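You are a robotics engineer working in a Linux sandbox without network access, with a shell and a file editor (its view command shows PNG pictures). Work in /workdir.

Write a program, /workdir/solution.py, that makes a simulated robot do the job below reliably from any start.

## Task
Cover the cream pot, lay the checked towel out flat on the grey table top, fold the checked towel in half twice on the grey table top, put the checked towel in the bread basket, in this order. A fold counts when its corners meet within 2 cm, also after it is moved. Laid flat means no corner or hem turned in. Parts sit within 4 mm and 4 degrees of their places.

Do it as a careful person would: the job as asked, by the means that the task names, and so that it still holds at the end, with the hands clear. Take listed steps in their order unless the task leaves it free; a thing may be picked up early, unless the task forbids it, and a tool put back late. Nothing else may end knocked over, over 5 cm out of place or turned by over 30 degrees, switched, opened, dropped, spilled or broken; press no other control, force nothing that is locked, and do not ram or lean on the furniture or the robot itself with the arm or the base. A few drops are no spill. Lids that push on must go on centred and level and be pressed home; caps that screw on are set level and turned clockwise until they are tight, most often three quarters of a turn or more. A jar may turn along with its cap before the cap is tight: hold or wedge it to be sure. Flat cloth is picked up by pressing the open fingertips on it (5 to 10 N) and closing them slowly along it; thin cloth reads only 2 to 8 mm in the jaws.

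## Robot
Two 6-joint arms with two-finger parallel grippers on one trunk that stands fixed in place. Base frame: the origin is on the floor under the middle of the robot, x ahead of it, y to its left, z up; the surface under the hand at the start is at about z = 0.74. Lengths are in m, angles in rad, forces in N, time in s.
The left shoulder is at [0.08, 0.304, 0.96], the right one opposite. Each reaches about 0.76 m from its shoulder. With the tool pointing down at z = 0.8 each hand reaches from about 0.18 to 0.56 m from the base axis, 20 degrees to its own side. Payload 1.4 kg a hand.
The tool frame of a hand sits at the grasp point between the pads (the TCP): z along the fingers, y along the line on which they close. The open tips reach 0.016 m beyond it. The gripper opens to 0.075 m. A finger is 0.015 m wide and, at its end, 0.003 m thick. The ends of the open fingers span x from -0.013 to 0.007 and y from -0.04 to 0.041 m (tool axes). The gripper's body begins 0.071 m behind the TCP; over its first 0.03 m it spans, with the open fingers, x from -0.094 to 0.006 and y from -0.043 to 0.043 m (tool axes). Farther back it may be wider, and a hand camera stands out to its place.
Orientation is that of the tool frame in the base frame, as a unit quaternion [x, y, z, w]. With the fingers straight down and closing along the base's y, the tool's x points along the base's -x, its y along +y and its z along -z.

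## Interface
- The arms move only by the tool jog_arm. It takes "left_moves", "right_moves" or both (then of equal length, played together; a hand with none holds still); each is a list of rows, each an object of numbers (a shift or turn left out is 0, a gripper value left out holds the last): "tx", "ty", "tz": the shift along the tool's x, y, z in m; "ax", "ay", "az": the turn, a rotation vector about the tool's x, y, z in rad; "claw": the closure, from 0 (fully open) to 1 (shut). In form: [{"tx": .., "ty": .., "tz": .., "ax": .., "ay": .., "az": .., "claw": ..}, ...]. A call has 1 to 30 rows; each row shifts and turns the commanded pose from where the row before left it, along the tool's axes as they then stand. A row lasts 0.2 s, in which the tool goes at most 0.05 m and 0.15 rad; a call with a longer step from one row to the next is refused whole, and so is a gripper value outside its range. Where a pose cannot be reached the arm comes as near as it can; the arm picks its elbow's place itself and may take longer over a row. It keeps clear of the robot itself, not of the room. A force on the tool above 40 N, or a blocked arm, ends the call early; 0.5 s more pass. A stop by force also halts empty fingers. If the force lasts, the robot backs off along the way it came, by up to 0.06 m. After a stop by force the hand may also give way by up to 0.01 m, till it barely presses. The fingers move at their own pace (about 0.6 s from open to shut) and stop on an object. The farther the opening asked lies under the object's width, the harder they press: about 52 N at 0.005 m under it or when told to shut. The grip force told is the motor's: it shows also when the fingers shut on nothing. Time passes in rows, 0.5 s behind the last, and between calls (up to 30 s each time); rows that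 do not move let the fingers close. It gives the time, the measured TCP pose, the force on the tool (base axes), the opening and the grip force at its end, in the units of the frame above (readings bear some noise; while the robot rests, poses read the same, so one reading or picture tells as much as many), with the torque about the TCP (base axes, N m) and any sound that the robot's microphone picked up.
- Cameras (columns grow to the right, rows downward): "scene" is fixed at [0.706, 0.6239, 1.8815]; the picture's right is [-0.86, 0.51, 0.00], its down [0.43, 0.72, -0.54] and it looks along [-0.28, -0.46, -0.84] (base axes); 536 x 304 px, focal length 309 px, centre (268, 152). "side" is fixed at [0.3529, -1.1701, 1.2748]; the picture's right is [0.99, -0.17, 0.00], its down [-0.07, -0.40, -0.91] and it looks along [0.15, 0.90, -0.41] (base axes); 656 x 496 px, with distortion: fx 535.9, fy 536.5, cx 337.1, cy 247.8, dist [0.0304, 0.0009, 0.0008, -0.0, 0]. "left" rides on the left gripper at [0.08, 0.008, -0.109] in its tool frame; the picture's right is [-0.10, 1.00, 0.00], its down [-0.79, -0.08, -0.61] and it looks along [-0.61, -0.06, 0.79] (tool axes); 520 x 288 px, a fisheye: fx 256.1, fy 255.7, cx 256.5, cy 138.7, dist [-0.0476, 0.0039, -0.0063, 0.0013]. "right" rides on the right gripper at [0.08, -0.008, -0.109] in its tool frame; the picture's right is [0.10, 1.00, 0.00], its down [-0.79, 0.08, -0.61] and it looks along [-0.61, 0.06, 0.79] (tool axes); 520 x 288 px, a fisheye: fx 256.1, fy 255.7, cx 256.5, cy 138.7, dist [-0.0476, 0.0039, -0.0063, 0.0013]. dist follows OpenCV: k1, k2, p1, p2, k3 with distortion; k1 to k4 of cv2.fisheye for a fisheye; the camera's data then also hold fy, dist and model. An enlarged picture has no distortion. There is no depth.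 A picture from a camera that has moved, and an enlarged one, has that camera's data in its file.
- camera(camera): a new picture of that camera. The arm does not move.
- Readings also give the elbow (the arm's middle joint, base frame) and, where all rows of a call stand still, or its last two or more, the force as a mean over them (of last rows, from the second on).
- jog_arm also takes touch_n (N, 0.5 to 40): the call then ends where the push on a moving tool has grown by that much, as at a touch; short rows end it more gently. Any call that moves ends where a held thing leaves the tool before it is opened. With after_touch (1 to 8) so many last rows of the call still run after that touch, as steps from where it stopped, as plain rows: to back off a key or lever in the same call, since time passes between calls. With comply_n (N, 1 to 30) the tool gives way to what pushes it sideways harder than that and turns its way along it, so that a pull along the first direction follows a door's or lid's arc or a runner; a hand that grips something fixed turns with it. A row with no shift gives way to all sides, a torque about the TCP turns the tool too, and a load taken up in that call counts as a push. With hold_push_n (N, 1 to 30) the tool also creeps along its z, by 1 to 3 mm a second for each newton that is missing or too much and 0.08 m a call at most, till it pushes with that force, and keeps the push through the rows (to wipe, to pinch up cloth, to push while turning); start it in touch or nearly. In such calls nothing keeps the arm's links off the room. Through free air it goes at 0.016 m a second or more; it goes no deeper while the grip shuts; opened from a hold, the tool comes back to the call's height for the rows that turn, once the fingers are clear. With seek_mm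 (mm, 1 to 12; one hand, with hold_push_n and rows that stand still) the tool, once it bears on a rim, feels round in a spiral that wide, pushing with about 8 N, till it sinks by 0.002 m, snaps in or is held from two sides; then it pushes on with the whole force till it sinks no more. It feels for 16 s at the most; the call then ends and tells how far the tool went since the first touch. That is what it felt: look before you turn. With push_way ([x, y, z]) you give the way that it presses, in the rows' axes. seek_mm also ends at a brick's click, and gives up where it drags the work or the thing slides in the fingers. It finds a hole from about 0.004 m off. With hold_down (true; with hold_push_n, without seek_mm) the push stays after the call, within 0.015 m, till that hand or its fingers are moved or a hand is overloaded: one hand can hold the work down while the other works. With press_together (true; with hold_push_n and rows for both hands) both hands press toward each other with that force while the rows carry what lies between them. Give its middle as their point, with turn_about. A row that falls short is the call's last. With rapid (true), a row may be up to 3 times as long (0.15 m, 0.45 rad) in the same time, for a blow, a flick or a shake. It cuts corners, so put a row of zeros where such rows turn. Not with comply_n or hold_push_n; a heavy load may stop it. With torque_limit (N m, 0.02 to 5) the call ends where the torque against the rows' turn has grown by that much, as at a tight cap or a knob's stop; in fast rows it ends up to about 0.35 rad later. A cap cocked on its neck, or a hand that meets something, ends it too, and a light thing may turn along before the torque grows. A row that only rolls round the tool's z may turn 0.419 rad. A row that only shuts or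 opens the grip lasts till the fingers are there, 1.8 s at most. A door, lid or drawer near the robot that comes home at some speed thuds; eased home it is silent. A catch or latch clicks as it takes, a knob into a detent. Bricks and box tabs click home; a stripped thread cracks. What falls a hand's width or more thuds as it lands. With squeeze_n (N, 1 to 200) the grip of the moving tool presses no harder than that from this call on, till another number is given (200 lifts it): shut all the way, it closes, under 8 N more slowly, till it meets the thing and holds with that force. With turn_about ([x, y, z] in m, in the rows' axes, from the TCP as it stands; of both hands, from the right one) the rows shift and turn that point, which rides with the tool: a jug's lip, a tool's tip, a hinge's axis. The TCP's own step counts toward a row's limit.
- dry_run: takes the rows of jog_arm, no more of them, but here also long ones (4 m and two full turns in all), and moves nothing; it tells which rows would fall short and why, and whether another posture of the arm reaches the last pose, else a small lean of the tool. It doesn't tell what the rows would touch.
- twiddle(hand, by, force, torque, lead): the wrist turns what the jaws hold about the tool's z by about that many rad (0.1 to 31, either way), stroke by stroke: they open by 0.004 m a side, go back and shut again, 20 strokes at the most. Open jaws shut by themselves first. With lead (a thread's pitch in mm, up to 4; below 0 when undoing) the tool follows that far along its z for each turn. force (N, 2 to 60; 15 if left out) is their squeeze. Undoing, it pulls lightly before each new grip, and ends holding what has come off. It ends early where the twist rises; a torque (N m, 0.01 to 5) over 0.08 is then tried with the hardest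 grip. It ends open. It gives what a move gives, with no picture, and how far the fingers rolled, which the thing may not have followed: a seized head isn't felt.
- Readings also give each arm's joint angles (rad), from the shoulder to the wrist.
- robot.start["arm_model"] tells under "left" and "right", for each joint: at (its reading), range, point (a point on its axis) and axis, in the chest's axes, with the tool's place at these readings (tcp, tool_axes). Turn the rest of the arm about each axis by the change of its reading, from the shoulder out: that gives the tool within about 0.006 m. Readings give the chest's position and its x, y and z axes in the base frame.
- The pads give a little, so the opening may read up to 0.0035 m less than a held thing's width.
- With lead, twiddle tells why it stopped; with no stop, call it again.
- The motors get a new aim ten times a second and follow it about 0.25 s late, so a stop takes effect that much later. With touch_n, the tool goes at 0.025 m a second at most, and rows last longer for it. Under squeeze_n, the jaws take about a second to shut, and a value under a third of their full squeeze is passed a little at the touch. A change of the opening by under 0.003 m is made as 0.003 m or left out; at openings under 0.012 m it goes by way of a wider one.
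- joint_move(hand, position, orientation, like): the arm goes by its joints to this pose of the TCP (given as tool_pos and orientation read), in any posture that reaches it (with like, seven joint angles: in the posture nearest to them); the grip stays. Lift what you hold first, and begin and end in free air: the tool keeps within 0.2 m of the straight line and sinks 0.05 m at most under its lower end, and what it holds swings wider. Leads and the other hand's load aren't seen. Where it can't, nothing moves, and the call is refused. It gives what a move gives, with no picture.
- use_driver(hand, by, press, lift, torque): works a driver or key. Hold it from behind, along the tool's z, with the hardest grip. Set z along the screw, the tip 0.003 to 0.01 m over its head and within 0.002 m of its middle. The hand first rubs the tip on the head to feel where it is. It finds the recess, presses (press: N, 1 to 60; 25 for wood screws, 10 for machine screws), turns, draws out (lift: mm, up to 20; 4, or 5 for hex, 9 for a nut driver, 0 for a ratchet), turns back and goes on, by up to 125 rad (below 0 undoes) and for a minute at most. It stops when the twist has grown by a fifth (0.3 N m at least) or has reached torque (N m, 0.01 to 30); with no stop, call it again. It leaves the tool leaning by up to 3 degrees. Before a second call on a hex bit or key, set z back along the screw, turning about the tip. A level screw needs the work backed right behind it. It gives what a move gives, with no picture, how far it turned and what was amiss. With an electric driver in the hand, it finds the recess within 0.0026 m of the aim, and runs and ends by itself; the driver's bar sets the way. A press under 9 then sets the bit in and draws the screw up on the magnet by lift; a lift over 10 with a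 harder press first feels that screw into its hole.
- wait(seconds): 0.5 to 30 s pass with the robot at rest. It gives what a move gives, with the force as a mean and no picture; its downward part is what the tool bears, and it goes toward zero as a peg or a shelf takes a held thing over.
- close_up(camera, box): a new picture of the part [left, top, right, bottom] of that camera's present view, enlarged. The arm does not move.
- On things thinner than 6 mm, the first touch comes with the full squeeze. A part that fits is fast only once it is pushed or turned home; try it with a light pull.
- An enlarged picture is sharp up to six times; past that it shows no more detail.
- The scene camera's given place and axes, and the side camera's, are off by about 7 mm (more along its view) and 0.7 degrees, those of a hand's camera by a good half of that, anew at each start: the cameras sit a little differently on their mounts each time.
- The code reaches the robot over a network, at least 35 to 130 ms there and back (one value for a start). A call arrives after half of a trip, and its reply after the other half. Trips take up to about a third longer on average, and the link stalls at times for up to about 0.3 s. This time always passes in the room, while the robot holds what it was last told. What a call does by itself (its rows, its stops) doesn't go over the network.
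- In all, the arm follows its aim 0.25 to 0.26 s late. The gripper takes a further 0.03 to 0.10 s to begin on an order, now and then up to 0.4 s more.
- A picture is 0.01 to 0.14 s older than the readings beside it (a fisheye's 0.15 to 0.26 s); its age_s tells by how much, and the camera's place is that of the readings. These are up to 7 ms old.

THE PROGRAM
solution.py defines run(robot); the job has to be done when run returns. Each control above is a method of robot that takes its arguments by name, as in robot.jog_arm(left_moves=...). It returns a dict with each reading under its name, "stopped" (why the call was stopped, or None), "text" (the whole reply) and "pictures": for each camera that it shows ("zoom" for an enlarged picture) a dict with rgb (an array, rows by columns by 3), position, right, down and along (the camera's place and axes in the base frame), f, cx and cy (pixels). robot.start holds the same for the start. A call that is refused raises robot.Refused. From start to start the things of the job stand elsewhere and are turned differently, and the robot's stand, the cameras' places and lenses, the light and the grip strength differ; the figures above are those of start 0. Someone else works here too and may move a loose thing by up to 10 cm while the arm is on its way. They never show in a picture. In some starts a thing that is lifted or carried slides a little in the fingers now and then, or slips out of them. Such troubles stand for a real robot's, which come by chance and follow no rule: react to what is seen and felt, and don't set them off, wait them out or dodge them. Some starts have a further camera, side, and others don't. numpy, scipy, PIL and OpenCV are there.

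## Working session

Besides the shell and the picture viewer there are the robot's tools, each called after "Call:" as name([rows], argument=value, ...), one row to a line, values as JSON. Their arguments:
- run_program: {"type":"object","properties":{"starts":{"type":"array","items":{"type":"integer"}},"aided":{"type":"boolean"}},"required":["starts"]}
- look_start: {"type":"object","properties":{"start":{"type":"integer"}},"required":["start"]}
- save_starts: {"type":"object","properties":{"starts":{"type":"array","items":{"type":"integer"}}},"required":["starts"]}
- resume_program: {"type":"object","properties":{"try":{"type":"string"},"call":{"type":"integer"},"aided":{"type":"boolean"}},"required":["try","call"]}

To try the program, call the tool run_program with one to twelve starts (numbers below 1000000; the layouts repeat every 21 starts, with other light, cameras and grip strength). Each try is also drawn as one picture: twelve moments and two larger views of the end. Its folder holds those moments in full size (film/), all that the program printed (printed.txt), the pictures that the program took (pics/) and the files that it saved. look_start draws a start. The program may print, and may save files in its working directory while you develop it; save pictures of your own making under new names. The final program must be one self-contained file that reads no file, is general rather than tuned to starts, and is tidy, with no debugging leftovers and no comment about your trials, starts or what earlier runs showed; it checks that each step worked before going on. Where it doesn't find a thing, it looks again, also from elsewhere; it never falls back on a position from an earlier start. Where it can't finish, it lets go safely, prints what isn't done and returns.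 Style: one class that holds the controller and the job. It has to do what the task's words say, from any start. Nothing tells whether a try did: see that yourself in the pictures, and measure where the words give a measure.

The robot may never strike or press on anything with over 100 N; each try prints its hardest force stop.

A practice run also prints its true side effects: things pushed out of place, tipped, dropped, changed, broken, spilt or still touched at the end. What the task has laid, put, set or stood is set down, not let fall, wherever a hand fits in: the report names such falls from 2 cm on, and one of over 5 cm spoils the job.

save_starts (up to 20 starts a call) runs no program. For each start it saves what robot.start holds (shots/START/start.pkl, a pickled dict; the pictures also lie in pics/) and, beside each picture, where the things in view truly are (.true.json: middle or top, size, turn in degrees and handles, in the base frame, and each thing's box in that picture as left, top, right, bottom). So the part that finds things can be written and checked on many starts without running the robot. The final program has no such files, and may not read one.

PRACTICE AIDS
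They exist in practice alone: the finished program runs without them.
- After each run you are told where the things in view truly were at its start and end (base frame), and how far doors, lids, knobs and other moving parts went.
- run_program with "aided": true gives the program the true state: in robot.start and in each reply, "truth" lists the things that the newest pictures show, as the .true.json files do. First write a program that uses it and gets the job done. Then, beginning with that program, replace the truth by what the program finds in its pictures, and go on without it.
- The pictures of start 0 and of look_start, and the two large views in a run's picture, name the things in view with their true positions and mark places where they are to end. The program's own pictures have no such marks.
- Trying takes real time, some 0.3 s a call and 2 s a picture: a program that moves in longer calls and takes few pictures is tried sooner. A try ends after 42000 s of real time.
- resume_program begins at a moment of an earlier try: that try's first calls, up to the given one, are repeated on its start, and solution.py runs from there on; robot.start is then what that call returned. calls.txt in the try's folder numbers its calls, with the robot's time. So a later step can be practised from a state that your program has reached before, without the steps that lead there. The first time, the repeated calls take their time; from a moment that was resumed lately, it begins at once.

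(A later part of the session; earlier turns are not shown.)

```bash
cd /workdir; cat src/25_things.py src/30_sight.py src/35_lid.py
```

```text
    # ------------------------------------------------------------------ finding the table, the basket, the pot and its lid

    @staticmethod
    def blueness(view):
        logs = np.log(cv2.GaussianBlur(view["rgb"].astype(np.float32), (0, 0), 0.8) + 6)
        return logs[..., 2] - logs[..., 0]

    def blue_in(self, view, margin):
        """The pixels that are bluer than the grey things by a margin."""
        blue = self.blueness(view)
        lit = view["rgb"][..., 2] > 0.42 * np.median(view["rgb"][..., 2][abs(blue - 0.1) < 0.25])
        return lit & (blue > np.median(blue[abs(blue - 0.1) < 0.25]) + margin)

    def mapped(self, view, values, height):
        """A picture's values laid on the map at some height, and where the picture shows the map at all."""
        pixels = project(view, at_height(GRID, height)).astype(np.float32)
        seen = cv2.remap(1 - self.hidden(view), pixels, None, cv2.INTER_NEAREST) > 0
        return cv2.remap(values.astype(np.float32), pixels, None, cv2.INTER_LINEAR, borderMode=cv2.BORDER_REPLICATE), seen

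    def find_rectangle(self, views, height, half, belongs, guess, reach):
        """Middle and turn of a rectangle, and how well it shows.

        belongs tells, from 0 to 1, which points are of it, given their blueness and lightness beside the table's.
        """
        votes, weights = 0, 0.2
        for view in views:
            blue, seen = self.mapped(view, self.blueness(view), height)
            light = self.mapped(view, np.log(view["rgb"].mean(2) + 6), height)[0]
            bare = seen & (norm(GRID - [0.5, 0.05]) < 0.2) & (abs(blue - 0.15) < 0.35)
            if bare.sum() > 500:
                weight = seen * (0.3 / norm(at_height(GRID, height) - view["position"]))
                vote = belongs(blue - np.median(blue[bare]), light - np.median(light[bare]))
                # What stands high enlarges a thing in some views, so a vote against counts more.
                weight *= 2 - 1.5 * vote
                votes, weights = votes + weight * (2 * vote - 1), weights + weight
        sides = np.repeat(1j**np.arange(4), 24)
        outline = sides * (1 + 1j * np.tile(np.linspace(-0.85, 0.85, 24), 4))
        outline = outline.real * half[0] + 1j * outline.imag * half[1]
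        best, lever = np.array(guess, float), np.array([1, 1, 1 / max(half)])
        for step in (0.02, 0.005, 0.001):
            blurred = ndimage.gaussian_filter(votes / weights, (0.4 * step + 0.002) / CELL)
            poses = best + np.array(list(itertools.product(*(np.arange(-far, far + 1e-6, size) for far, size in zip(reach, step * lever)))))
            scores = 0
            for sign in (1, -1):
                points = poses[:, :1] + 1j * poses[:, 1:2] + np.exp(1j * poses[:, 2:]) * (outline - sign * (step + 0.004) * sides)
                scores += sign * on_map(blurred, np.stack([points.real, points.imag], -1)).mean(1) / 2
            best, reach = poses[scores.argmax()], 1.2 * step * lever
        return best, scores.max()

    def find_table(self, views):
        pose, shown = self.find_rectangle(views, TABLE_Z, TABLE_HALF, lambda blue, light: np.exp(-(blue / 0.11)**2 - (light / 0.9)**4), [0.6, 0, 0], [0.2, 0.5, 1])
        self.table_middle, self.table_turn = pose[:2], pose[2]
        self.note("table", pose, round(shown, 2))
        return shown > 0.1

    def find_wooden(self, views, height, half, guess, reach):
        """A wooden rectangle's pose, its corners on the table, and whether it shows."""
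        pose, shown = self.find_rectangle(views, height, half, lambda blue, _: np.clip(-2 * blue - 0.3, 0, 1), np.r_[guess, self.table_turn], reach)
        return pose, self.on_table(pose[:2] + (SIGNS * half) @ np.array([way(pose[2]), across(way(pose[2]))])), shown > 0.15

    def find_basket(self, views):
        pose, corners, shows = self.find_wooden(views, BASKET_TOP, BASKET_HALF, self.spot(-0.05, 0), [0.25, 0.5, 0.8])
        self.note("basket", pose, shows)
        if shows:
            self.basket, self.basket_edge = pose, corners[:, 1].max()
        return shows

    def find_board(self, views):
        pose, corners, shows = self.find_wooden(views, TABLE_Z + 0.006, BOARD_HALF, self.pot[:2], [0.06, 0.1, 0.45])
        self.board_edge = corners[:, 0].min() if shows else self.on_table(self.pot)[0] - 0.05
        self.note("board", pose, self.board_edge, shows)

    def agreed(self, views, masks, height, radius):
        """How well the views agree, for each point of the map, that a disc at some height lies within their masks."""
        maps = [self.mapped(view, mask, height) for view, mask in zip(views, masks)]
        share = sum(values * seen for values, seen in maps) / np.maximum(sum(seen for _, seen in maps), 2)
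        return cv2.filter2D(share**2, -1, disc(radius) / disc(radius).sum())

    def blue_things(self, views):
        """Rough poses of the pot and of its lid, from where all views agree on solid blue or on cream within blue."""
        blues = [self.blue_in(view, 0.35) for view in views]
        solids = [blue.astype(np.uint8) for blue in blues]
        for solid in solids:
            for contour in cv2.findContours(solid, cv2.RETR_EXTERNAL, cv2.CHAIN_APPROX_SIMPLE)[0]:
                cv2.fillConvexPoly(solid, cv2.convexHull(contour), 1)
        low, high = (self.agreed(views, solids, height, 0.028) for height in (TABLE_Z + 0.017, POT_RIM - 0.012))
        cream = low * self.agreed(views, [solid & ~blue for solid, blue in zip(solids, blues)], POT_RIM - 0.008, 0.016)
        is_open = cream.max() > 0.15
        best = np.unravel_index((low * high + 3 * is_open * cream).argmax(), low.shape)
        pot = np.r_[GRID[best], POT_RIM, 0, 0]
        if high[best] < 0.15:
            return None, None
        if not is_open:
            return pot, pot.copy()
        others = [solid & ~silhouette(view, round_body(POT, pot)) for view, solid in zip(views, solids)]
        low = self.agreed(views, others, TABLE_Z + 0.017, 0.028) * (norm(GRID - pot[:2]) > 0.06)
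        self.note("blue", pot[:2], GRID.reshape(-1, 2)[low.argmax()], np.array([high[best], cream.max(), low.max()]))
        return pot, np.r_[GRID.reshape(-1, 2)[low.argmax()], TABLE_Z + 0.013, 0, 0] if low.max() > 0.3 else None

    def fit_round(self, views, shape, guess, tilting, rising=0.01, cover=None):
        """Fit a round blue thing to its outlines. Returns its pose and the share of the outlines that fits.

        The first ring shows badly, so an outline counts only where another ring is outermost.
        tilting and rising tell how unsure the guess is; cover holds the points of a thing in front.
        """
        ways = way(np.linspace(0, 2 * np.pi, 48, endpoint=False))
        spread = np.r_[0.02, 0.02, rising, tilting, tilting, [0.002 * (len(views) > 1)] * 3 * len(views)]
        scales = [view["f"] / norm(view["position"] - guess[:3]) for view in views]
        covers = [self.hidden(view) > 0 if cover is None else ndimage.binary_dilation(silhouette(view, cover), iterations=6) for view in views]
        masks = []
        for view, covered in zip(views, covers):
            patches = ndimage.label(ndimage.binary_opening(self.blue_in(view, 0.27) & ~covered, iterations=2))[0]
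            inside = patches[silhouette(view, round_body(shape, guess))]
            masks.append((patches > 0) & np.isin(patches, np.flatnonzero(np.bincount(inside) > 0.03 * len(inside))))

        def bodies(errors):
            return round_body(shape, guess + (errors * spread)[:5]) + (errors * spread)[5:].reshape(-1, 1, 1, 3)

        def misses(errors):
            return np.concatenate([((project(view, body) @ ways).max((0, 1)) - bound)[usable] / scale
                                   for view, body, scale, (bound, usable) in zip(views, bodies(errors), scales, bounds)])

        def cost(errors, margin):
            miss = misses(errors)
            return np.r_[np.sign(miss) * np.sqrt(np.log1p((6 * miss / margin)**2)), errors]

        errors = np.zeros(len(spread))
        for margin in (0.015, 0.012, 0.008, 0.005, 0.003):
            bounds = []
            for view, mask, covered, body, scale in zip(views, masks, covers, bodies(errors), scales):
                blot = np.argwhere(mask & (ndimage.distance_transform_edt(~silhouette(view, body)) < margin * scale))[:, ::-1]
                if len(blot) < 100:
                    return guess, 0.0
                pixels = project(view, body).reshape(-1, 2)
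                outermost = (pixels @ ways).argmax(0)
                in_sight = ndimage.map_coordinates(ndimage.binary_erosion(~covered, iterations=3), pixels[outermost].T[::-1], order=0)
                bounds.append(((blot @ ways).max(0) + 0.5, in_sight & (outermost >= body.shape[1])))
            errors = least_squares(cost, errors, args=(margin,), max_nfev=15).x
        return guess + (errors * spread)[:5], (abs(misses(errors)) < 0.0012).sum() / max(len(misses(errors)), 14 * len(views))

    # ------------------------------------------------------------------ seeing the towel

    def hidden(self, view, for_cloth=False):
        """The pixels of a hand's view that show its own gripper or, when looking for cloth, the pot."""
        height, width = view["rgb"].shape[:2]
        if view["camera"] not in HANDS:
            return np.zeros((height, width), np.uint8)
        position, axes = view["tool"]
        lines = sight_lines(view, np.stack(np.meshgrid(np.arange(width), np.arange(height)), -1)) @ view["axes"].T @ axes
        lens = (view["position"] - position) @ axes
        hits = lens + lines * (FINGERTIP[2] - lens[2]) / np.maximum(lines[..., 2:], 0.01)
        back, aside = 0.01 - hits[..., 0], abs(hits[..., 1]) - view["opening"] / 2
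        mask = ((back > 0) & (aside > -0.004 - 0.1 * back) & (aside < 0.009 + 1.25 * back) | (back > 0.09)).astype(np.uint8)
        if for_cloth and (self.pot[:3] - view["position"]) @ view["axes"][:, 2] > 0.06:
            mask |= silhouette(view, round_body(((0.046, -0.06), (0.046, 0.01), (0.02, 0.04)), self.pot))
        return mask

    def from_above(self, views):
        """A map of the table's log colours, less those of its bare top, and where they were seen."""
        points = at_height(GRID, TABLE_Z)
        inside = (abs(self.on_table(GRID)) < TABLE_HALF + 0.03).all(-1)
        colours, nearest = np.zeros(points.shape, np.float32), np.full(inside.shape, 0.8)
        for view in views:
            pixels = project(view, points).astype(np.float32)
            logs = np.log(cv2.GaussianBlur(view["rgb"].astype(np.float32), (0, 0), 1.2) + 6)
            logs = cv2.remap(logs, pixels, None, cv2.INTER_LINEAR, borderMode=cv2.BORDER_REPLICATE)
            seen = inside & (cv2.remap(1 - self.hidden(view, True), pixels, None, cv2.INTER_NEAREST) > 0)
            seen &= logs.max(-1) > np.median(logs[seen]) - 0.9
            blue = logs[..., 2] - logs[..., 0]
            change = cv2.blur(abs(blue - cv2.blur(blue, (15, 15))), (9, 9))
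            bare = seen & (change <= np.percentile(change[seen], 15))
            distance = norm(points - view["position"])
            better = seen & (distance < nearest)
            colours[better], nearest[better] = logs[better] - np.median(logs[bare], axis=0), distance[better]
        return colours, nearest < 0.8

    def towel_in(self, views):
        """The towel's outline on the map, with its area, its corners and the lie of its checks."""
        colours, seen = self.from_above(views)
        tint, blue = colours @ [0.75, -2, 1.25], colours @ [-1, 0, 1]
        stripes = cv2.morphologyEx(((tint > 0.05) & (blue > 0.02)).astype(np.uint8), cv2.MORPH_OPEN, disc(0.002))
        white = (blue < -0.04) & (blue > -0.3) & (colours[..., 0] > -0.1) & (cv2.dilate(stripes, disc(0.016)) > 0)
        white &= (abs(self.on_table(GRID)) < TABLE_HALF - 0.004).all(-1)
        mask = cv2.morphologyEx(stripes, cv2.MORPH_CLOSE, disc(0.014)) | white
        mask = cv2.morphologyEx(cv2.morphologyEx(mask, cv2.MORPH_CLOSE, disc(0.004)), cv2.MORPH_OPEN, disc(0.002))
        labels = ndimage.label(ndimage.binary_fill_holes(mask))[0]
        votes = np.bincount(labels[(blue > 0.3) & (labels > 0)], minlength=1)
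        if votes.max() < 40:
            raise RuntimeError("the towel is not in view")
        mask = labels == votes.argmax()
        along, both, aside = (ndimage.gaussian_filter(np.clip(tint, -0.1, 0.3), 2.5, order) for order in ((2, 0), (1, 1), (0, 2)))
        bend = (along - aside + 2j * both) * mask
        weave = ndimage.gaussian_filter(bend**2, 6) / (ndimage.gaussian_filter(abs(bend)**2, 6) + 1e-7)
        towel = SimpleNamespace(mask=mask, seen=seen, colours=colours, weave=weave, points=GRID[mask],
                                area=mask.sum() * CELL**2 / (TOWEL_LONG * TOWEL_SHORT))
        towel.corners = self.corners_of(towel)
        return towel

    def corners_of(self, towel):
        """The points of an outline, each with its tip, the way into the cloth and how like a hemmed corner it is."""
        window = disc(0.03).astype(np.float32)
        share = cv2.filter2D((towel.mask | ~towel.seen).astype(np.float32), -1, window / window.sum())
        share = np.where(towel.mask & ~ndimage.binary_erosion(towel.mask), share, 1)
        corners = []
        for index in np.argwhere((share < 0.39) & (share == ndimage.minimum_filter(share, 21))):
            tip = GRID[tuple(index)]
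            inward = unit(towel.points[norm(towel.points - tip) < 0.04].mean(0) - tip)
            weave = on_map(towel.weave, tip + np.outer([0.025, 0.04, 0.055], inward)).mean()
            likeness = -(weave * np.exp(-4j * bearing(inward))).real - 10 * max(abs(share[tuple(index)] - 0.26) - 0.02, 0)
            free = self.off_basket(tip) > 0.025 and (abs(self.on_table(tip + 0.02 * inward)) < TABLE_HALF).all()
            if free and all(norm(corner.tip - tip) > 0.02 for corner in corners):
                corners.append(SimpleNamespace(tip=tip, inward=inward, likeness=likeness))
        return corners

    def overlook(self, aside=None):
        """Look across the working part of the table, each hand from its own side."""
        aside, views = self.centre if aside is None else aside, []
        limits = self.on_table(np.array([[0.4, -0.46], [0.4, 0.48]]))[:, 1]
        for lean in (-0.05, 0.33):
            self.move({hand: [self.raised(hand), self.station(hand, -0.19, np.clip(aside + 0.22 * SIDE[hand], *limits), 0.3, -1.4 * SIDE[hand], lean)]
                       for hand in HANDS}, claw=0, rest=2)
            views += [self.look(hand, WIDE_BOX) for hand in HANDS]
        return self.towel_in(views)

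    @staticmethod
    def outermost(towel, points, direction):
        """The one of some points of the towel that lies farthest in a direction, taken as a corner."""
        tip = points[(points @ direction).argmax()]
        return SimpleNamespace(tip=tip, inward=unit(towel.points[norm(towel.points - tip) < 0.04].mean(0) - tip), likeness=0)

    def same_corner(self, towel, corner):
        """A corner as a new look at the towel shows it."""
        found = [seen for seen in towel.corners if norm(seen.tip - corner.tip) < 0.05]
        if found:
            return min(found, key=lambda seen: norm(seen.tip - corner.tip))
        near = towel.points[norm(towel.points - corner.tip) < 0.08]
        if len(near) < 200:
            raise RuntimeError("the corner is not where it was")
        return self.outermost(towel, near, -corner.inward)

    @staticmethod
    def rectangle_of(towel):
        """The corners of the rectangle round the towel, and how far the cloth stays off each."""
        box = cv2.boxPoints(cv2.minAreaRect(towel.points.astype(np.float32))).astype(float)
        return box, np.array([norm(towel.points - corner).min() for corner in box])

    # ------------------------------------------------------------------ covering the pot

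    def inspect_pot(self, hand):
        """Look at the pot and its lid from three sides and measure their poses. Tells whether both were found."""
        views, middle = [], (self.pot + self.lid)[:3] / 2
        for swing in (-0.6, 0.6, 0):
            self.regard(hand, middle, 0.13, swing)
            views.append(self.look_at(hand, middle, 0.07 + norm(self.pot[:2] - self.lid[:2]) * 0.6))
        pot, lid = self.blue_things(views)
        if lid is None:
            return False
        if lid[2] < POT_RIM:
            (pot, pot_fits), (lid, lid_fits) = self.fit_round(views, POT, pot, 0.001), self.fit_round(views, LID, lid, 0.2)
            lid_fits *= lid[2] < POT_RIM - 0.025
        else:
            pot = self.pot if norm(self.pot[:2] - pot[:2]) < 0.04 else pot
            (lid, lid_fits), pot_fits = self.fit_round(views, LID_ON_POT, pot, 0.2), 1
        self.note("inspected", pot, lid, round(pot_fits, 2), round(lid_fits, 2))
        if min(pot_fits, lid_fits) > 0.6 and abs(pot[2] - POT_RIM) < 0.012 and norm(lid[3:]) < 0.5:
            self.pot, self.lid = pot, lid
            return True
        return False

    def covered(self):
        return norm(self.lid[:2] - self.pot[:2]) < 0.013 and abs(self.lid[2] - self.pot[2]) < 0.007 and norm(self.lid[3:]) < 0.07

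    def knob_place(self, hand, lid, lean, back=0.0):
        """The place at which the pads close on the knob, with the fingers leaning by so much against the lid's axis."""
        heading = bearing(lid[:2] - SHOULDER[hand][:2])
        place = np.r_[lid[:3] + turn([*lid[3:], 0]) @ (KNOB * UP), heading, lean - lid[3:] @ across(way(heading)), lid[3:] @ way(heading)]
        place[:3] += axes_at(place) @ [0.004, 0, 0.01 - back]
        return place

    def take_lid(self, hand):
        """Grip the lid by its knob and lift it. Returns the fingers' lean against it and its place in the tool's axes."""
        for _ in range(3):
            demands = ((self.lid, 4), (self.pot + [0, 0, 0.02, 0, 0], 2))
            lean = min(np.arange(0.5, 1.01, 0.025), key=lambda lean: lean + sum(
                weight * (self.orientation(hand, self.knob_place(hand, pose, lean - 0.025), 0) is None) for pose, weight in demands))
            place = self.knob_place(hand, self.lid, lean, 0.04)
            self.move({hand: [shifted(place, rise=0.03), place]}, pace=0.03, claw=0.3)
            self.settle([hand])
            view = self.look_at(hand, self.lid, 0.08)
            lid, fits = self.fit_round([view], LID if self.lid[2] < POT_RIM - 0.015 else LID_ON_POT, self.lid, 0.02)
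            self.note("lid near", lid, round(fits, 2), round(lean, 2))
            # The towel may hide the rim from here; then it is enough that the knob shows where it was.
            if fits < 0.7 and self.blue_in(view, 0.27)[silhouette(view, round_body(LID[-2:], self.lid))].mean() > 0.7:
                break
            moved = norm(lid[:3] - self.lid[:3])
            if fits < 0.7 or moved > 0.03:
                raise RuntimeError("the lid is not where it was")
            self.lid = lid
            if moved < 0.008:
                break
        self.move({hand: [self.knob_place(hand, self.lid, lean)]}, pace=0.012)
        self.settle([hand], 0.0015)
        self.grip([hand], 0)
        self.note("lid grip", self.opening(hand), self.fingertips(hand) - self.place[hand][:3])
        position, axes = self.pose(hand)
        self.lift([hand], 0.03, pace=0.015)
        if not 0.016 < self.opening(hand) < 0.025:
            raise RuntimeError("the jaws do not hold the knob")
        return lean, (self.lid[:3] - position) @ axes * [1, 0, 1]

    def set_lid(self, hand, lean, held, bias):
        """Measure the lid in the jaws, hold it over the pot, measure the pot under it and ease it down."""
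        def place_for(point):
            place = np.r_[point, bearing(point - SHOULDER[hand]), lean, 0]
            axes = self.orientation(hand, place)
            place[:3] += (axes_at(place) if axes is None else axes) @ (FINGERTIP - held)
            return place

        def held_pose():
            position, axes = self.pose(hand)
            return np.r_[position + axes @ held, 0, 0]

        aside = across(unit(self.pot[:2] - SHOULDER[hand][:2]))
        place = place_for(self.pot[:3] + np.r_[np.copysign(0.095, aside @ (self.lid - self.pot)[:2]) * aside, 0.03])
        self.move({hand: [shifted(self.place[hand], rise=max(place[2] - self.place[hand][2], 0)), place]}, pace=0.03, rest=2)
        lid, fits = self.fit_round([self.look_at(hand, held_pose(), 0.06)], LID_IN_HAND, held_pose(), 0.02)
        self.note("lid held", lid, round(fits, 2), (lid - held_pose())[:3] @ self.pose(hand)[1])
        if fits < 0.5 or self.opening(hand) < 0.01:
            raise RuntimeError("the lid has slipped")
        held = held + (lid - held_pose())[:3] @ self.pose(hand)[1]
        for _ in range(3):
            seat = place_for(self.pot[:3] + np.r_[bias, 0])
            self.move({hand: [shifted(seat, rise=0.037), shifted(seat, rise=0.027)]}, pace=0.02)
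            self.settle([hand], 0.001, 2)
            pot, fits = self.fit_round([self.look_at(hand, self.pot, 0.065)], POT, self.pot, 0.001, 0.001, round_body(LID, held_pose()))
            self.note("pot near", pot, round(fits, 2), (pot - self.pot)[:3] * 1000)
            moved = norm(pot - self.pot)
            if fits < (0.5 if moved > 0.005 else 0.1):
                raise RuntimeError("the pot is not where it was")
            self.pot = pot
            if moved < 0.005:
                break
        seat = place_for(self.pot[:3] + np.r_[bias, 0])
        for rise in (0.023, 0.02, 0.016, 0.012, 0.009, 0.006, 0.003, 0, -0.003):
            self.place[hand] = shifted(seat, rise=rise)
            self.settle([hand], 0, 1)
            self.note("lid down", (self.fingertips(hand) - seat[:3]) * 1000)
            if rise < 0.005 and self.fingertips(hand)[2] > self.place[hand][2] + 0.0045:
                break
        self.lid = self.pot.copy()

    def cover_pot(self):
        bias, home = np.zeros(2), None
        for _ in range(8):
            hand = min(HANDS, key=lambda hand: norm(self.lid[:3] - SHOULDER[hand]))
            self.park(OTHER[hand])
            if not self.inspect_pot(hand):
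                self.search_pot(hand)
                continue
            if self.covered():
                return self.park(hand)
            if self.lid[2] > POT_RIM - 0.015:
                # A lid that catches on the rim has to go toward its low side.
                bias = bias / 2 - 0.002 * unit(across(self.lid[3:]))
            else:
                home = self.lid
            try:
                self.set_lid(hand, *self.take_lid(hand), bias)
            except RuntimeError as setback:
                self.note("TROUBLE lid", setback)
                if self.holds(hand):
                    self.lid = self.lid if home is None else home
                    self.move({hand: [shifted(self.knob_place(hand, self.lid, self.place[hand][4]), rise=rise) for rise in (0.08, 0.002)]}, pace=0.02)
            self.take_stock(hand)
            self.grip([hand], 0.05)
            back = -0.04 * axes_at(self.place[hand])[:, 2]
            self.move({hand: [shifted(self.place[hand], back[:2], back[2] + 0.005)]}, pace=0.02)
        raise RuntimeError("the lid does not sit on the pot")

    def search_pot(self, hand):
        """Look for the pot and its lid from higher up and all round where they were."""
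        views = [self.look("scene")]
        for swing in (-0.7, 0, 0.7):
            self.regard(hand, self.pot[:3], 0.2, swing)
            views.append(self.look(hand))
        pot, lid = self.blue_things(views)
        if lid is not None:
            self.pot, self.lid = pot, lid
```

```bash
cd /workdir; cat src/40_towel.py
```

```text
    # ------------------------------------------------------------------ handling cloth

    def grasp_place(self, hand, point, along, leeway=1.2):
        """The place on the table whose jaws close most nearly across a direction, with little lean; None if out of reach."""
        outward = bearing(point - SHOULDER[hand][:2])
        choices = []
        for offset, flip, lean in itertools.product(np.arange(-12, 13) * 0.1, (0, np.pi), np.arange(-12, 19) * 0.05):
            roll = wrap(bearing(along) + flip + offset - outward)
            cost = 2 * abs(offset) + 0.7 * abs(lean) + 0.1 * abs(roll) + max(abs(roll) - 1.6, 0)
            if abs(offset) <= leeway and abs(roll) < JOINT_HIGH[5] + 0.3:
                choices.append((cost, outward + roll, lean))
        for _, heading, lean in sorted(choices):
            if all(self.orientation(hand, place_at(point, height, heading, lean), 0) is not None for height in (-0.035, 0.04)):
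                return place_at(point, 0, heading, lean)
        return None

    def pinch(self, places, width=FULL_OPENING, rise=0.05):
        """Press the open fingertips on the table at their places, shut them and lift. Tells whether they caught cloth."""
        if any(place is None for place in places.values()):
            raise RuntimeError("the towel lies out of reach")
        closure = 1 - width / FULL_OPENING
        self.move({hand: [self.raised(hand), shifted(place, rise=0.11), shifted(place, rise=0.02)] for hand, place in places.items()}, claw=closure)
        self.settle(places, 0.0025, 2)
        # The soft arm slides outward as it presses, so it aims a little toward its shoulder.
        self.nudge({hand: np.r_[0.005 * unit(SHOULDER[hand][:2] - place[:2]), -0.03] for hand, place in places.items()})
        down = np.mean([-UP @ self.aimed[hand][1] for hand in places], 0)
        self.follow({hand: [self.aimed[hand]] * 3 for hand in places}, [closure, closure, 1], hold_push_n=7, push_way=unit(down).tolist())
        try:
            self.move({hand: [shifted(place, rise=rise)] for hand, place in places.items()}, pace=0.02)
        except RuntimeError:
            return False
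        self.note("pinched", {hand: round(self.opening(hand), 4) for hand in places})
        return all(map(self.holds, places))

    def holds(self, hand):
        return 0.0011 < self.opening(hand) < 0.025

    def check_hold(self, hands):
        if not all(map(self.holds, hands)):
            raise RuntimeError("the towel has slipped from the jaws")

    def can_take(self, hand, corner):
        return self.grasp_place(hand, corner.tip + INSET * corner.inward, corner.inward, 0.9) is not None

    def take_corner(self, hand, corner):
        """Look at a corner from close by and pinch it."""
        for inset in (INSET, 0.024, 0.03):
            place = self.grasp_place(hand, corner.tip + inset * corner.inward, corner.inward)
            if place is None:
                break
            self.move({hand: [self.raised(hand), shifted(place, rise=0.13)]}, claw=0, rest=2)
            corner = self.same_corner(self.towel_in([self.look(hand, WIDE_BOX)]), corner)
            self.note("corner", hand, corner.tip, round(corner.likeness, 2))
            if self.pinch({hand: self.grasp_place(hand, corner.tip + inset * corner.inward, corner.inward)}, 2 * inset + 0.01):
                self.backward[hand] = corner.inward @ way(self.place[hand][3]) < 0
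                return
        raise RuntimeError("the jaws do not catch the corner")

    def take_hem(self, hem):
        """Pinch both corners of a hem, the first giving slack for the second."""
        first = max(HANDS, key=lambda hand: norm(hem.corners[hand].tip - SHOULDER[hand][:2]))
        second = OTHER[first]
        self.take_corner(first, hem.corners[first])
        self.move({first: [shifted(self.place[first], 0.025 * unit(hem.corners[second].tip - hem.corners[first].tip), -0.02)]})
        self.take_corner(second, hem.corners[second])
        self.check_hold(HANDS)

    def let_go(self, hands, gap=0.045):
        """Open the jaws and draw the fingers back off the cloth."""
        self.settle(hands, 0.004, 1)
        self.note("setting", *hands)
        self.grip(hands, gap)
        backs = {hand: -0.045 * self.orientation(hand, self.place[hand])[:, 2] for hand in hands}
        self.move({hand: [shifted(self.place[hand], back[:2], back[2] + rise) for rise in (0, 0.06)] for hand, back in backs.items()}, pace=0.025)

    def give_up_hold(self, hand):
        """Open the jaws and take the hand away, first from the trunk if it is near."""
        self.grip([hand], FULL_OPENING)
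        if self.place[hand][0] < 0.24:
            self.nudge({hand: np.array([0.03, 0, 0.01])})
        self.park(hand)

    def set_down(self, hand):
        """Lower what a hand trails onto the free part of the table and leave it there."""
        aside = np.clip(self.on_table(self.place[hand])[1], self.basket_edge + 0.15, TABLE_HALF[1] - 0.08)
        self.move({hand: [self.station(hand, LANE, aside, 0.03)]})
        self.let_go([hand], 0.06)
        self.park(hand)

    def recover(self):
        """After a setback: set down on the table what the hands hold, and take them clear."""
        holder = next((hand for hand in HANDS if self.holds(hand) and self.place[hand][2] > TABLE_Z + 0.08), None)
        for hand in HANDS:
            if hand != holder:
                self.give_up_hold(hand)
        if holder:
            self.trail_out(holder, CORNER_HANG)
            self.set_down(holder)

    # ------------------------------------------------------------------ laying the towel out flat

    def span_places(self, ahead, centre, height, apart, trailing=0.0):
        """Places of both hands with the towel between them; its corners point inward, or by an angle toward the robot."""
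        places = {}
        for hand in HANDS:
            place = self.station(hand, ahead, centre + apart / 2 * SIDE[hand], height, SIDE[hand] * (np.pi * self.backward[hand] - np.pi / 2 - trailing))
            # The wrists reach high up only with the fingers leaning forward.
            place[4:] = np.interp(height, [0.1, 0.39], [0, 0.55]) * way(self.table_turn - place[3])
            places[hand] = place
        return places

    def stretch(self):
        """Hang the towel between the hands and draw them apart till it is taut. Returns how far apart they are."""
        def distance():
            return norm(self.fingertips("left") - self.fingertips("right"))

        def carry(places, **options):
            self.move({hand: [place] for hand, place in places.items()}, **options)

        centre = min(self.centre, self.on_table(np.array([0.4, 0.1]))[1])
        apart = max(distance() - 0.02, 0.26)
        ends = self.span_places(-0.13, centre, 0.38, apart)
        middle = (self.place["left"][:2] + self.place["right"][:2] + ends["left"][:2] + ends["right"][:2]) / 4
        line = unit(unit(self.place["left"][:2] - self.place["right"][:2]) + across(way(self.table_turn)))
        self.move({hand: [place_at(middle + apart / 2 * SIDE[hand] * line, 0.24, (self.place[hand][3] + ends[hand][3]) / 2), ends[hand]]
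                   for hand in HANDS}, pace=0.04)
        for attempt in range(5):
            before = distance()
            try:
                carry(self.span_places(-0.13, centre, 0.38, 0.6), pace=0.012, touch_n=9)
                break
            except RuntimeError:
                self.check_hold(HANDS)
            pull = (np.array(self.state["right_force"]) - self.state["left_force"])[:2] @ across(way(self.table_turn))
            self.note("stretched", round(distance(), 3), round(pull, 1))
            if pull > 4.5 or attempt and distance() < before + 0.008:
                break
        return distance()

    def lay(self, apart, course, yaws=(0, 0), **options):
        """Carry the towel, hanging between both hands, through (ahead, height) pairs; yaws are for the hands low and high."""
        centre = min(self.centre, TABLE_HALF[1] - 0.035 - apart / 2)
        steps = [self.span_places(ahead, centre, height, apart - 0.01, np.interp(height, [0.04, 0.15], yaws)) for ahead, height in course]
        self.move({hand: [steps[0][hand]] for hand in HANDS}, pace=0.03, rest=4)
        self.check_hold(HANDS)
        self.note("hanging")
        self.move({hand: [step[hand] for step in steps[1:]] for hand in HANDS}, rest=1, **options)
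        self.check_hold(HANDS)

    def trail_toward(self, apart):
        """Draw the hanging towel toward the robot, sinking so gently that its lower edge trails instead of turning under."""
        hang = np.interp(apart, [0.44, 0.56], [0.27, 0.23])
        start, end = self.board_edge - 0.012, max(self.abreast(0.23), -0.31)
        self.lay(apart, [(start, hang + 0.05), (0.25 * start + 0.75 * end, hang - 0.06), (end, hang - 0.13), (end, 0.03)], pace=0.025)

    def spread(self, apart):
        """Swing the hanging towel toward the robot and, while it trails, lay it out up to the board."""
        end = self.board_edge - 0.036
        back = max(end - 0.255, self.abreast(0.225))
        self.lay(apart, [(back + 0.19, 0.365), (back + 0.125, 0.385), (back, 0.38), (back + 0.06, 0.31), (back + 0.06, 0.19), (back + 0.095, 0.1),
                         (end - 0.065, 0.06), (end - 0.04, 0.045), (end - 0.018, 0.036), (end, 0.03)], (0.75, self.yaw), pace=0.14, rapid=True)

    def trail_out(self, hand, hang):
        """Lift the towel, which hangs by so much from one hand, and trail it out along the table to that hand's side."""
        side, limit = SIDE[hand], TABLE_HALF[1] - 0.04
        tail = np.clip(self.on_table(np.array([0.4, -0.18 * side]))[1], self.basket_edge + 0.08, limit - 0.05)
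        head = min(tail + 0.48 * side, limit)
        height = np.sqrt(max((hang - 0.04)**2 - (head - tail)**2, 0.08**2))
        self.move({hand: [np.r_[self.place[hand][:2], max(self.place[hand][2], TABLE_Z + 0.3), self.place[hand][3:]],
                          self.station(hand, LANE, tail + 0.1 * side, hang + 0.03), self.station(hand, LANE, tail, hang + 0.03),
                          self.station(hand, LANE, tail + 0.08 * side, hang - 0.025), self.station(hand, LANE, head, height)]})
        return head

    def draw_out(self, hand, hang):
        """Trail the towel out with one hand and find its tail with the other."""
        other = OTHER[hand]
        head = self.trail_out(hand, hang)
        self.check_hold([hand])
        self.move({other: [self.station(other, LANE - 0.08, head - 0.44 * SIDE[hand], 0.3, 0)]}, claw=0, rest=2)
        towel = self.towel_in([self.look(other, WIDE_BOX)])
        self.note("shot", "tail")
        return self.outermost(towel, towel.points, SIDE[other] * across(way(self.table_turn)))

    def take_heap(self, hand, towel):
        """Pinch the towel somewhere near its middle."""
        for aside in (0.05, -0.05, 0):
            self.regard(hand, at_height(towel.points.mean(0), TABLE_Z), 0.2)
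            towel = self.towel_in([self.look(hand, WIDE_BOX)])
            depth = ndimage.distance_transform_edt(towel.mask)[towel.mask] * CELL
            points = towel.points[depth > min(0.045, 0.8 * depth.max())]
            point = points[norm(points - towel.points.mean(0) - [0, aside]).argmin()]
            if self.pinch({hand: self.grasp_place(hand, point, point - SHOULDER[hand][:2])}):
                return
        raise RuntimeError("the jaws do not catch the towel")

    def take_any_corner(self, towel, doubt):
        """Take a corner that shows, or else draw the towel out till one does. Returns the hand that has it."""
        def nearer(point):
            return "left" if point[1] > -0.02 else "right"

        corners = [corner for corner in towel.corners if corner.likeness > 0.3 + doubt and self.can_take(nearer(corner.tip), corner)]
        corner = max(corners, key=lambda corner: corner.likeness, default=None)
        hand = nearer(corner.tip if corner else towel.points.mean(0) + [0, 0.1])
        self.park(OTHER[hand])
        if corner is None:
            self.take_heap(hand, towel)
            corner = self.draw_out(hand, HEAP_HANG)
            self.set_down(hand)
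            hand = OTHER[hand]
        self.take_corner(hand, corner)
        return hand

    def take_apex(self, apart):
        """Lay down the towel that hangs by its diagonal, and move the left hand on to the corner a long hem from the right hand."""
        self.trail_toward(apart)
        self.let_go(["left"])
        self.move({"left": [self.raised("left"), self.station("left", -0.25, self.on_table(self.place["right"])[1] + 0.4, 0.28, 0)]}, claw=0, rest=2)
        towel = self.towel_in([self.look("left", WIDE_BOX)])
        self.note("shot", "apex")
        slant = way(self.table_turn + 0.35)
        beyond = towel.points[norm(towel.points - self.place["right"][:2]) > 0.3]
        if not len(beyond):
            raise RuntimeError("the towel's corner is not in view")
        self.take_corner("left", self.same_corner(towel, self.outermost(towel, beyond, slant)))

    def open_up(self, hand, apart=0.0):
        """From a corner in a hand, change holds till a long hem is stretched between both. Returns how far apart they are."""
        for _ in range(5):
            if LEAST_SPAN < apart < MOST_SPAN:
                return apart
            if apart > LEAST_SPAN:
                self.take_apex(apart)
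            else:
                self.give_up_hold(OTHER[hand])
                self.take_corner(OTHER[hand], self.draw_out(hand, CORNER_HANG))
                hand = OTHER[hand]
            apart = self.stretch()
        raise RuntimeError("the towel does not open")

    def long_hems(self, towel):
        """Pairs of corners between which a long hem lies on top, the likeliest first."""
        hems = []
        for pair in itertools.combinations(towel.corners, 2):
            left, right = sorted(pair, key=lambda corner: -self.on_table(corner.tip)[1])
            length, along = norm(left.tip - right.tip), unit(left.tip - right.tip)
            inward = across(along) * np.sign(across(along) @ (left.inward + right.inward))
            strip = np.linspace(left.tip - 0.04 * along, right.tip + 0.04 * along, 30) + 0.025 * inward
            aligned = (on_map(towel.weave * towel.mask, strip) * np.exp(-4j * bearing(along))).real.mean()
            score = aligned - 4 * abs(length - TOWEL_LONG) + 0.15 * (left.likeness + right.likeness)
            if score > 0.3 and -0.11 < length - TOWEL_LONG < 0.03 and self.can_take("left", left) and self.can_take("right", right):
                hems.append(SimpleNamespace(score=score, corners={"left": left, "right": right}, far=inward @ way(self.table_turn) < 0,
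                                            clean=min(left.likeness, right.likeness) > 0.3 and length > TOWEL_LONG - 0.03))
        return sorted(hems, key=lambda hem: -hem.score)

    def is_flat(self, towel):
        box, gaps = self.rectangle_of(towel)
        sides = np.sort(norm(box[1:3] - box[:2]))
        self.note("flat?", round(towel.area, 3), sides, gaps, self.on_table(box)[:, 0])
        return towel.area > 0.98 and gaps.max() < 0.022 and (abs(sides - 0.012 - [TOWEL_SHORT, TOWEL_LONG]) < 0.02).all()

    def flatten(self):
        """Lay the towel toward the robot, which frees its far hem, and out again by that hem, till it lies flat."""
        trailed, setbacks = False, 0
        for _ in range(16):
            towel = self.overlook()
            self.note("laid")
            if self.is_flat(towel):
                return towel
            hems = self.long_hems(towel) if setbacks < 2 else []
            ready = [hem for hem in hems if trailed and hem.far and hem.clean]
            self.note("ROUND", round(towel.area, 2), [(round(hem.score, 2), hem.far, hem.clean) for hem in hems], [round(c.likeness, 2) for c in towel.corners])
            try:
                if hems:
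                    self.take_hem((ready or hems)[0])
                    hand, span = "right", self.stretch()
                else:
                    hand, span = self.take_any_corner(towel, 0.4 * setbacks), 0.0
                apart = self.open_up(hand, span)
                trailed, setbacks = not ready or apart != span, 0
                self.note("LAY", round(apart, 3), "toward" if trailed else "away")
                (self.trail_toward if trailed else self.spread)(apart)
                self.let_go(HANDS)
            except RuntimeError as setback:
                self.note("TROUBLE", setback)
                setbacks += 1
                self.recover()
        raise RuntimeError("the towel does not lie flat")
```

```bash
cd /workdir; cat src/50_fold.py src/devtail.py tmp/base.py tmp/e7.py
```

```text
    # ------------------------------------------------------------------ folding the towel and putting it away

    def frame_of(self, towel):
        """The middle of the rectangle round the towel, and the steps from there to its far and its left side."""
        box = self.rectangle_of(towel)[0]
        ahead, aside = sorted((box[1:3] - box[:2]) / 2, key=lambda step: -abs(unit(step) @ way(self.table_turn)))
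        return box.mean(0), ahead * np.sign(ahead @ way(self.table_turn)), aside * np.sign(aside @ across(way(self.table_turn)))

    @staticmethod
    def reach_of(towel, point, direction):
        """How far the cloth goes on from a point in a direction."""
        offsets = towel.points - point
        return (offsets[abs(offsets @ across(direction)) < 0.02] @ direction).max()

    @staticmethod
    def course(origin, direction, heading, steps):
        """Places along a line, from rows of the distance, the height and the fingers' backward slant."""
        back = -direction @ np.c_[way(heading), across(way(heading))]
        return [place_at(origin + distance * direction, height, heading, *(slant * back)) for distance, height, slant in steps]

    def trail(self, courses, gap=0.035):
        """Lift the cloth clear of the table, trail it out along its course and let it go."""
        self.move({hand: [np.r_[self.place[hand][:2], course[0][2], self.place[hand][3:]]] for hand, course in courses.items()}, pace=0.03)
        self.note("shot2", "lifted")
        self.move({hand: course[:1] for hand, course in courses.items()}, pace=0.03, rest=4)
        self.check_hold(courses)
        self.note("shot2", "hangs")
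        self.move({hand: course[1:] for hand, course in courses.items()}, pace=0.02, rest=1)
        self.check_hold(courses)
        self.note("shot2", "down")
        self.let_go(courses, gap)

    def fold_lengthwise(self, towel):
        """Pinch up the middle of both short hems and trail the two halves out, one on the other."""
        middle, ahead, aside = self.frame_of(towel)
        places = {}
        for hand in HANDS:
            outward = SIDE[hand] * unit(aside)
            hem = towel.points[(towel.points - middle) @ outward > norm(aside) - 0.05]
            level = middle + np.percentile((hem - middle) @ unit(ahead), [3, 97]).mean() * unit(ahead)
            places[hand] = self.grasp_place(hand, level + (self.reach_of(towel, level, outward) - 0.015) * outward, aside, 0.15)
        if not self.pinch(places, rise=0.025):
            raise RuntimeError("the jaws do not catch the short hems")
        self.note("shot2", "ridge")
        apart = norm(self.fingertips("left") - self.fingertips("right"))
        travel = min(0.23, -0.03 - self.abreast(0.29))
        centre = np.clip(self.on_table(np.array([0.4, 0.0]))[1], self.basket_edge + 0.29, 0.33)
        steps = ((0, 0.172, 0), (0, 0.147, 0), (travel - 0.125, 0.102, 0.18), (travel - 0.028, 0.045, 0.54), (travel, 0.022, 0.6))
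        self.trail({hand: self.course(self.spot(-0.03, centre + apart / 2 * SIDE[hand]), -way(self.table_turn),
                                      self.table_turn + np.pi / 2 * np.sign(self.place[hand][3] - self.table_turn), steps) for hand in HANDS})
        return centre

    def fold_across(self, towel):
        """Pinch up the middle of the strip and draw both its ends up over the table's left edge, which keeps them from turning under."""
        middle, ahead, _ = self.frame_of(towel)
        middle = middle + unit(ahead) * (self.reach_of(towel, middle, unit(ahead)) - self.reach_of(towel, middle, -unit(ahead))) / 2
        self.park("right")
        if not self.pinch({"left": self.grasp_place("left", middle, ahead, 0.15)}, rise=0.03):
            raise RuntimeError("the jaws do not catch the strip")
        self.note("shot2", "ridge")
        lane = max(-0.19, self.abreast(0.33))
        travel = max(0.3, TABLE_HALF[1] - self.on_table(np.array([0.4, 0.08]))[1])
        steps = ((-0.06, 0.25, 0), (-0.06, 0.1, 0), (0.02, 0.08, 0.2), (0.14, 0.04, 0.5), (travel, 0.022, 0.6))
        self.trail({"left": self.course(self.spot(lane, TABLE_HALF[1]), -across(way(self.table_turn)), self.table_turn, steps)})
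        return TABLE_HALF[1] - travel + 0.08

    def scoop(self, towel):
        """Slide the right hand's lower finger under the last crease and shut the jaws on all four layers."""
        middle, ahead, aside = self.frame_of(towel)
        inward = unit(aside)
        crease = middle - inward * self.reach_of(towel, middle, -inward)
        start = place_at(crease - 0.003 * inward - 0.018 * unit(ahead), 0.018, bearing(ahead), 0, 1.1)
        self.park("left")
        self.move({"right": [self.raised("right"), shifted(start, rise=0.1), shifted(start, rise=0.02)]}, claw=0.47)
        self.settle(["right"], 0.0025, 2)
        self.nudge({"right": -0.026 * UP})
        self.nudge({"right": np.r_[0.052 * inward, 0]}, 0.005, touch_n=18)
        self.grip(["right"], 0)
        self.note("scooped", self.opening("right"))
        self.move({"right": [shifted(self.place["right"], rise=0.06), place_at(crease + 0.09 * inward, 0.15, start[3])]}, pace=0.025)

    def put_in_basket(self, towel):
        """Take the folded towel by its crease and draw it over the basket's far rim onto its floor."""
        self.scoop(towel)
        along = way(self.basket[2])
        steps = ((-0.04, 0.25, 0), (-0.04, 0.21, 0), (0.03, 0.198, 0.1), (0.095, 0.158, 0.3), (0.135, 0.1, 0.4), (0.16, 0.07, 0.4), (0.222, 0.03, 0.4))
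        self.trail({"right": self.course(self.basket[:2] + BASKET_HALF[0] * along, -along, self.basket[2] - np.pi / 2, steps)}, 0.03)
        self.park("right")


# ======== development harness
import pickle, sys, time, traceback
np.set_printoptions(precision=3, suppress=True, linewidth=200)
class Logged:
    def __init__(s, robot):
        s._r = robot; s.start = robot.start; s.Refused = robot.Refused; s.log = [('start', {}, robot.start)]; s.th = {}; s.t0 = time.time(); s.t = 0
        s.note(robot.start)
    def note(s, r):
        for t in r.get('truth', []): s.th[t['name']] = t
        s.t = r.get('time_s', s.t)
    def __getattr__(s, n):
        def f(**k):
            try: r = getattr(s._r, n)(**k)
            except s.Refused as e:
                s.say('REFUSED', n, list(k), str(e)[:200])
                if 'push_way' not in k: raise RuntimeError('refused')
                k.pop('push_way')
                try: r = getattr(s._r, n)(**k)
                except s.Refused: k.pop('hold_push_n'); r = getattr(s._r, n)(**k)
            s.log.append((n, k, r)); s.note(r)
            odd = [q + ': ' + str(v)[:150] for q, v in r.items() if 'reach' in q or q == 'stopped' and v or 'sound' in q or 'heard' in q]
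            if odd: s.say('!!', *odd)
            return r
        return f
    def say(s, *a): print('[%d %.0fs %.0fr]' % (len(s.log) - 1, s.t, time.time() - s.t0), *a, flush=True)
    def towel(s, tag=''):
        t = s.th.get('checked towel')
        if t: s.say(tag, 'towel', np.array(t['own_corners']).tolist(), t['lies_open'], t['top_z']); return np.array(t['own_corners'])
def dev_zoom(J, cam, P, rad):
    if cam not in J.robot.start.get('pictures', {}): v = J.look(cam)
    else: v = J.view_of(cam, J.robot.start['pictures'][cam])
    H, W = v['rgb'].shape[:2]; u = project(v, P); d = rad * v['f'] / norm(np.array(P) - v['position']); u = np.clip(u, 5, [W - 5, H - 5])
    return J.look(cam, [int(max(0, u[0] - d)), int(max(0, u[1] - d)), int(min(W, u[0] + d)), int(min(H, u[1] + d))])
def packed(log):
    pack = lambda p: {**p, 'rgb': cv2.imencode('.jpg', p['rgb'][..., ::-1], [cv2.IMWRITE_JPEG_QUALITY, 96, cv2.IMWRITE_JPEG_SAMPLING_FACTOR, cv2.IMWRITE_JPEG_SAMPLING_FACTOR_444])[1].tobytes()}
    return [(n, k, {**r, 'pictures': {c: pack(p) for c, p in r.get('pictures', {}).items()}}) for n, k, r in log]
def run(robot):
    out = sys.stdout; sys.stdout = open('out.txt', 'w'); R = Logged(robot)
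    try: experiment(R)
    except Exception: traceback.print_exc(file=sys.stdout); print(traceback.format_exc()[-80:], file=out)
    finally: R.say('end'); sys.stdout.close(); sys.stdout = out; pickle.dump(packed(R.log), open('log.pkl', 'wb'))
LAYOUTS={0: [0.564, 0.436, 0.345, -0.363], 1: [0.595, 0.196, 0.45, -0.518], 2: [0.734, 0.29, 0.483, -0.496], 3: [0.275, 0.726, 0.716, 0.027], 4: [0.647, 0.035, 0.401, -0.687], 5: [0.607, 0.198, 0.441, -0.519], 6: [0.656, 0.304, 0.441, -0.395], 7: [0.681, 0.192, 0.45, -0.525], 8: [0.641, 0.042, 0.395, -0.688], 9: [0.695, 0.303, 0.41, -0.423], 10: [0.6, 0.283, 0.445, -0.453], 11: [0.622, 0.21, 0.439, -0.56], 12: [0.605, 0.341, 0.373, -0.436], 13: [0.579, 0.261, 0.391, -0.447], 14: [0.693, 0.396, 0.41, -0.324], 15: [0.497, 0.336, 0.304, -0.402], 16: [0.645, 0.432, 0.44, -0.322], 17: [0.695, 0.179, 0.441, -0.586], 18: [0.593, 0.278, 0.345, -0.514], 19: [0.643, 0.276, 0.379, -0.512], 20: [0.655, 0.297, 0.413, -0.448]}
def layout(R):
    k=np.array(R.th['sour cream lid']['centre'][:2]+R.th['basket']['top'][:2]); return min(LAYOUTS,key=lambda s:norm(k-LAYOUTS[s]))
def setup(R):
    J=TowelJob(R)
    def note(*a):
        R.say(*a); th=R.th
        if a[0]=='table' and 'grey table top' in th: T=th['grey table top']; R.say('  ERR',(a[1]-np.r_[T['top'][:2],np.radians(T['yaw']+90)])*[1000,1000,57.3])
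        if a[0]=='basket' and 'basket' in th: T=th['basket']; R.say('  ERR',(a[1]-np.r_[T['top'][:2],np.radians(T['yaw']+90)])*[1000,1000,57.3])
        if a[0] in('inspected','lid held') and 'sour cream lid' in th: R.say('  TRUE',th['sour cream pot']['centre'],th['sour cream lid']['centre'],th['sour cream lid']['tilt'])
        if a[0] in('hanging','laid','TROUBLE','shot','shot2'):
            P=at_height(J.spot(-0.17,J.centre),0.8)
            if a[0]=='shot2':
                H=[J.fingertips(h) for h in HANDS if J.holds(h)]; P=np.mean(H,0) if H else np.mean(fresh(J,R),0); P[2]=(P[2]+.74)/2
            dev_zoom(J,'side' if a[0] in('shot2','hanging') and 'side' in R.start['pictures'] and not(a[0]=='shot2' and P[1]<-.3 and P[1]*R.start['pictures']['side']['position'][1]>0) else 'scene',P,0.4 if a[0]!='shot2' else 0.25); R.towel()
        if a[0]=='setting':
            for h in a[1:]: R.say(h,J.fingertips(h))
    J.note=note
    return J
def gaps(R,tag,pairs):
    C=R.towel(); R.say('GAP',tag,[((C[a]-C[b])*1000).round().tolist() for a,b in pairs])
def fresh(J,R):
    if not any(t['name']=='checked towel' for t in R.log[-1][2].get('truth',[])): J.look('scene')
    return np.array(R.th['checked towel']['own_corners'])
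KEYS='joint_error base_error mount table_middle table_turn pot lid basket basket_edge board_edge centre'.split()
def keep(J): pickle.dump({k:getattr(J,k) for k in KEYS},open('job.pkl','wb'))
def restore(R):
    now=R.wait(seconds=0.5); R.camera(camera='scene'); t0=R.start['time_s']
    s=min(STATES,key=lambda s:min(abs(t-t0)+1000*norm(np.array(p)-now['left_tool_pos']) for t,p in STATES[s][2])); st,d,_=STATES[s]
    R.start={**st,'pictures':{c:{**p,'rgb':np.zeros(p['rgb'],np.uint8)} for c,p in st['pictures'].items()}}
    J=setup(R); J.__dict__.update(d); J.state=now; keep(J); pickle.dump(R.start,open('start.pkl','wb'))
    for h in HANDS: J.take_stock(h)
    R.say('restored',s); return J,s
class Late(Exception): pass
def dims(J,R,towel,tag):
    box,g=J.rectangle_of(towel); R.say('DIMS',tag,round(towel.area,3),np.sort(norm(box[1:3]-box[:2])),g,J.on_table(box.mean(0)))
def experiment(R):
    s=layout(R); k=ORDER.index(s) if s in ORDER else s
    J=setup(R); J.yaw=(.6,-.15)[k%2]; R.say('layout',s,k,J.yaw); J.survey()
    try: J.cover_pot(); R.say('COVERED')
    except RuntimeError as e: R.say('NOT COVERED',e); J.lid=J.pot.copy(); J.grip(HANDS,0.07); [J.park(h) for h in HANDS]
    keep(J); note=J.note
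    def timed(*a):
        note(*a)
        if a[0]=='LAY': J.yaw=0.45-J.yaw if a[2]=='away' and getattr(J,'n',0) else J.yaw; J.n=getattr(J,'n',0)+(a[2]=='away'); R.say('yaw',J.yaw)
        if a[0]=='ROUND' and R.t>LIMIT: raise Late()
    J.note=timed
    try: towel=J.flatten(); R.say('FLAT')
    except Late: return
    centre=J.fold_lengthwise(towel); towel=J.overlook(centre); J.note('shot'); gaps(R,1,((0,3),(1,2))); dims(J,R,towel,1)
    aside=J.fold_across(towel); towel=J.overlook(aside); J.note('shot'); gaps(R,2,((0,3),(1,2),(0,1),(2,3))); dims(J,R,towel,2)
    J.put_in_basket(towel); dev_zoom(J,'scene',at_height(J.basket,0.75),0.22); gaps(R,3,((0,3),(1,2),(0,1),(2,3)))
    J.regard('right',at_height(J.basket,0.75),0.22); dims(J,R,J.towel_in([J.look('right',WIDE_BOX)]),3); J.look('right'); J.park('right')
ORDER=[0,1,2,4,5,6,8,9,12,13,15,18]; LIMIT=480
```

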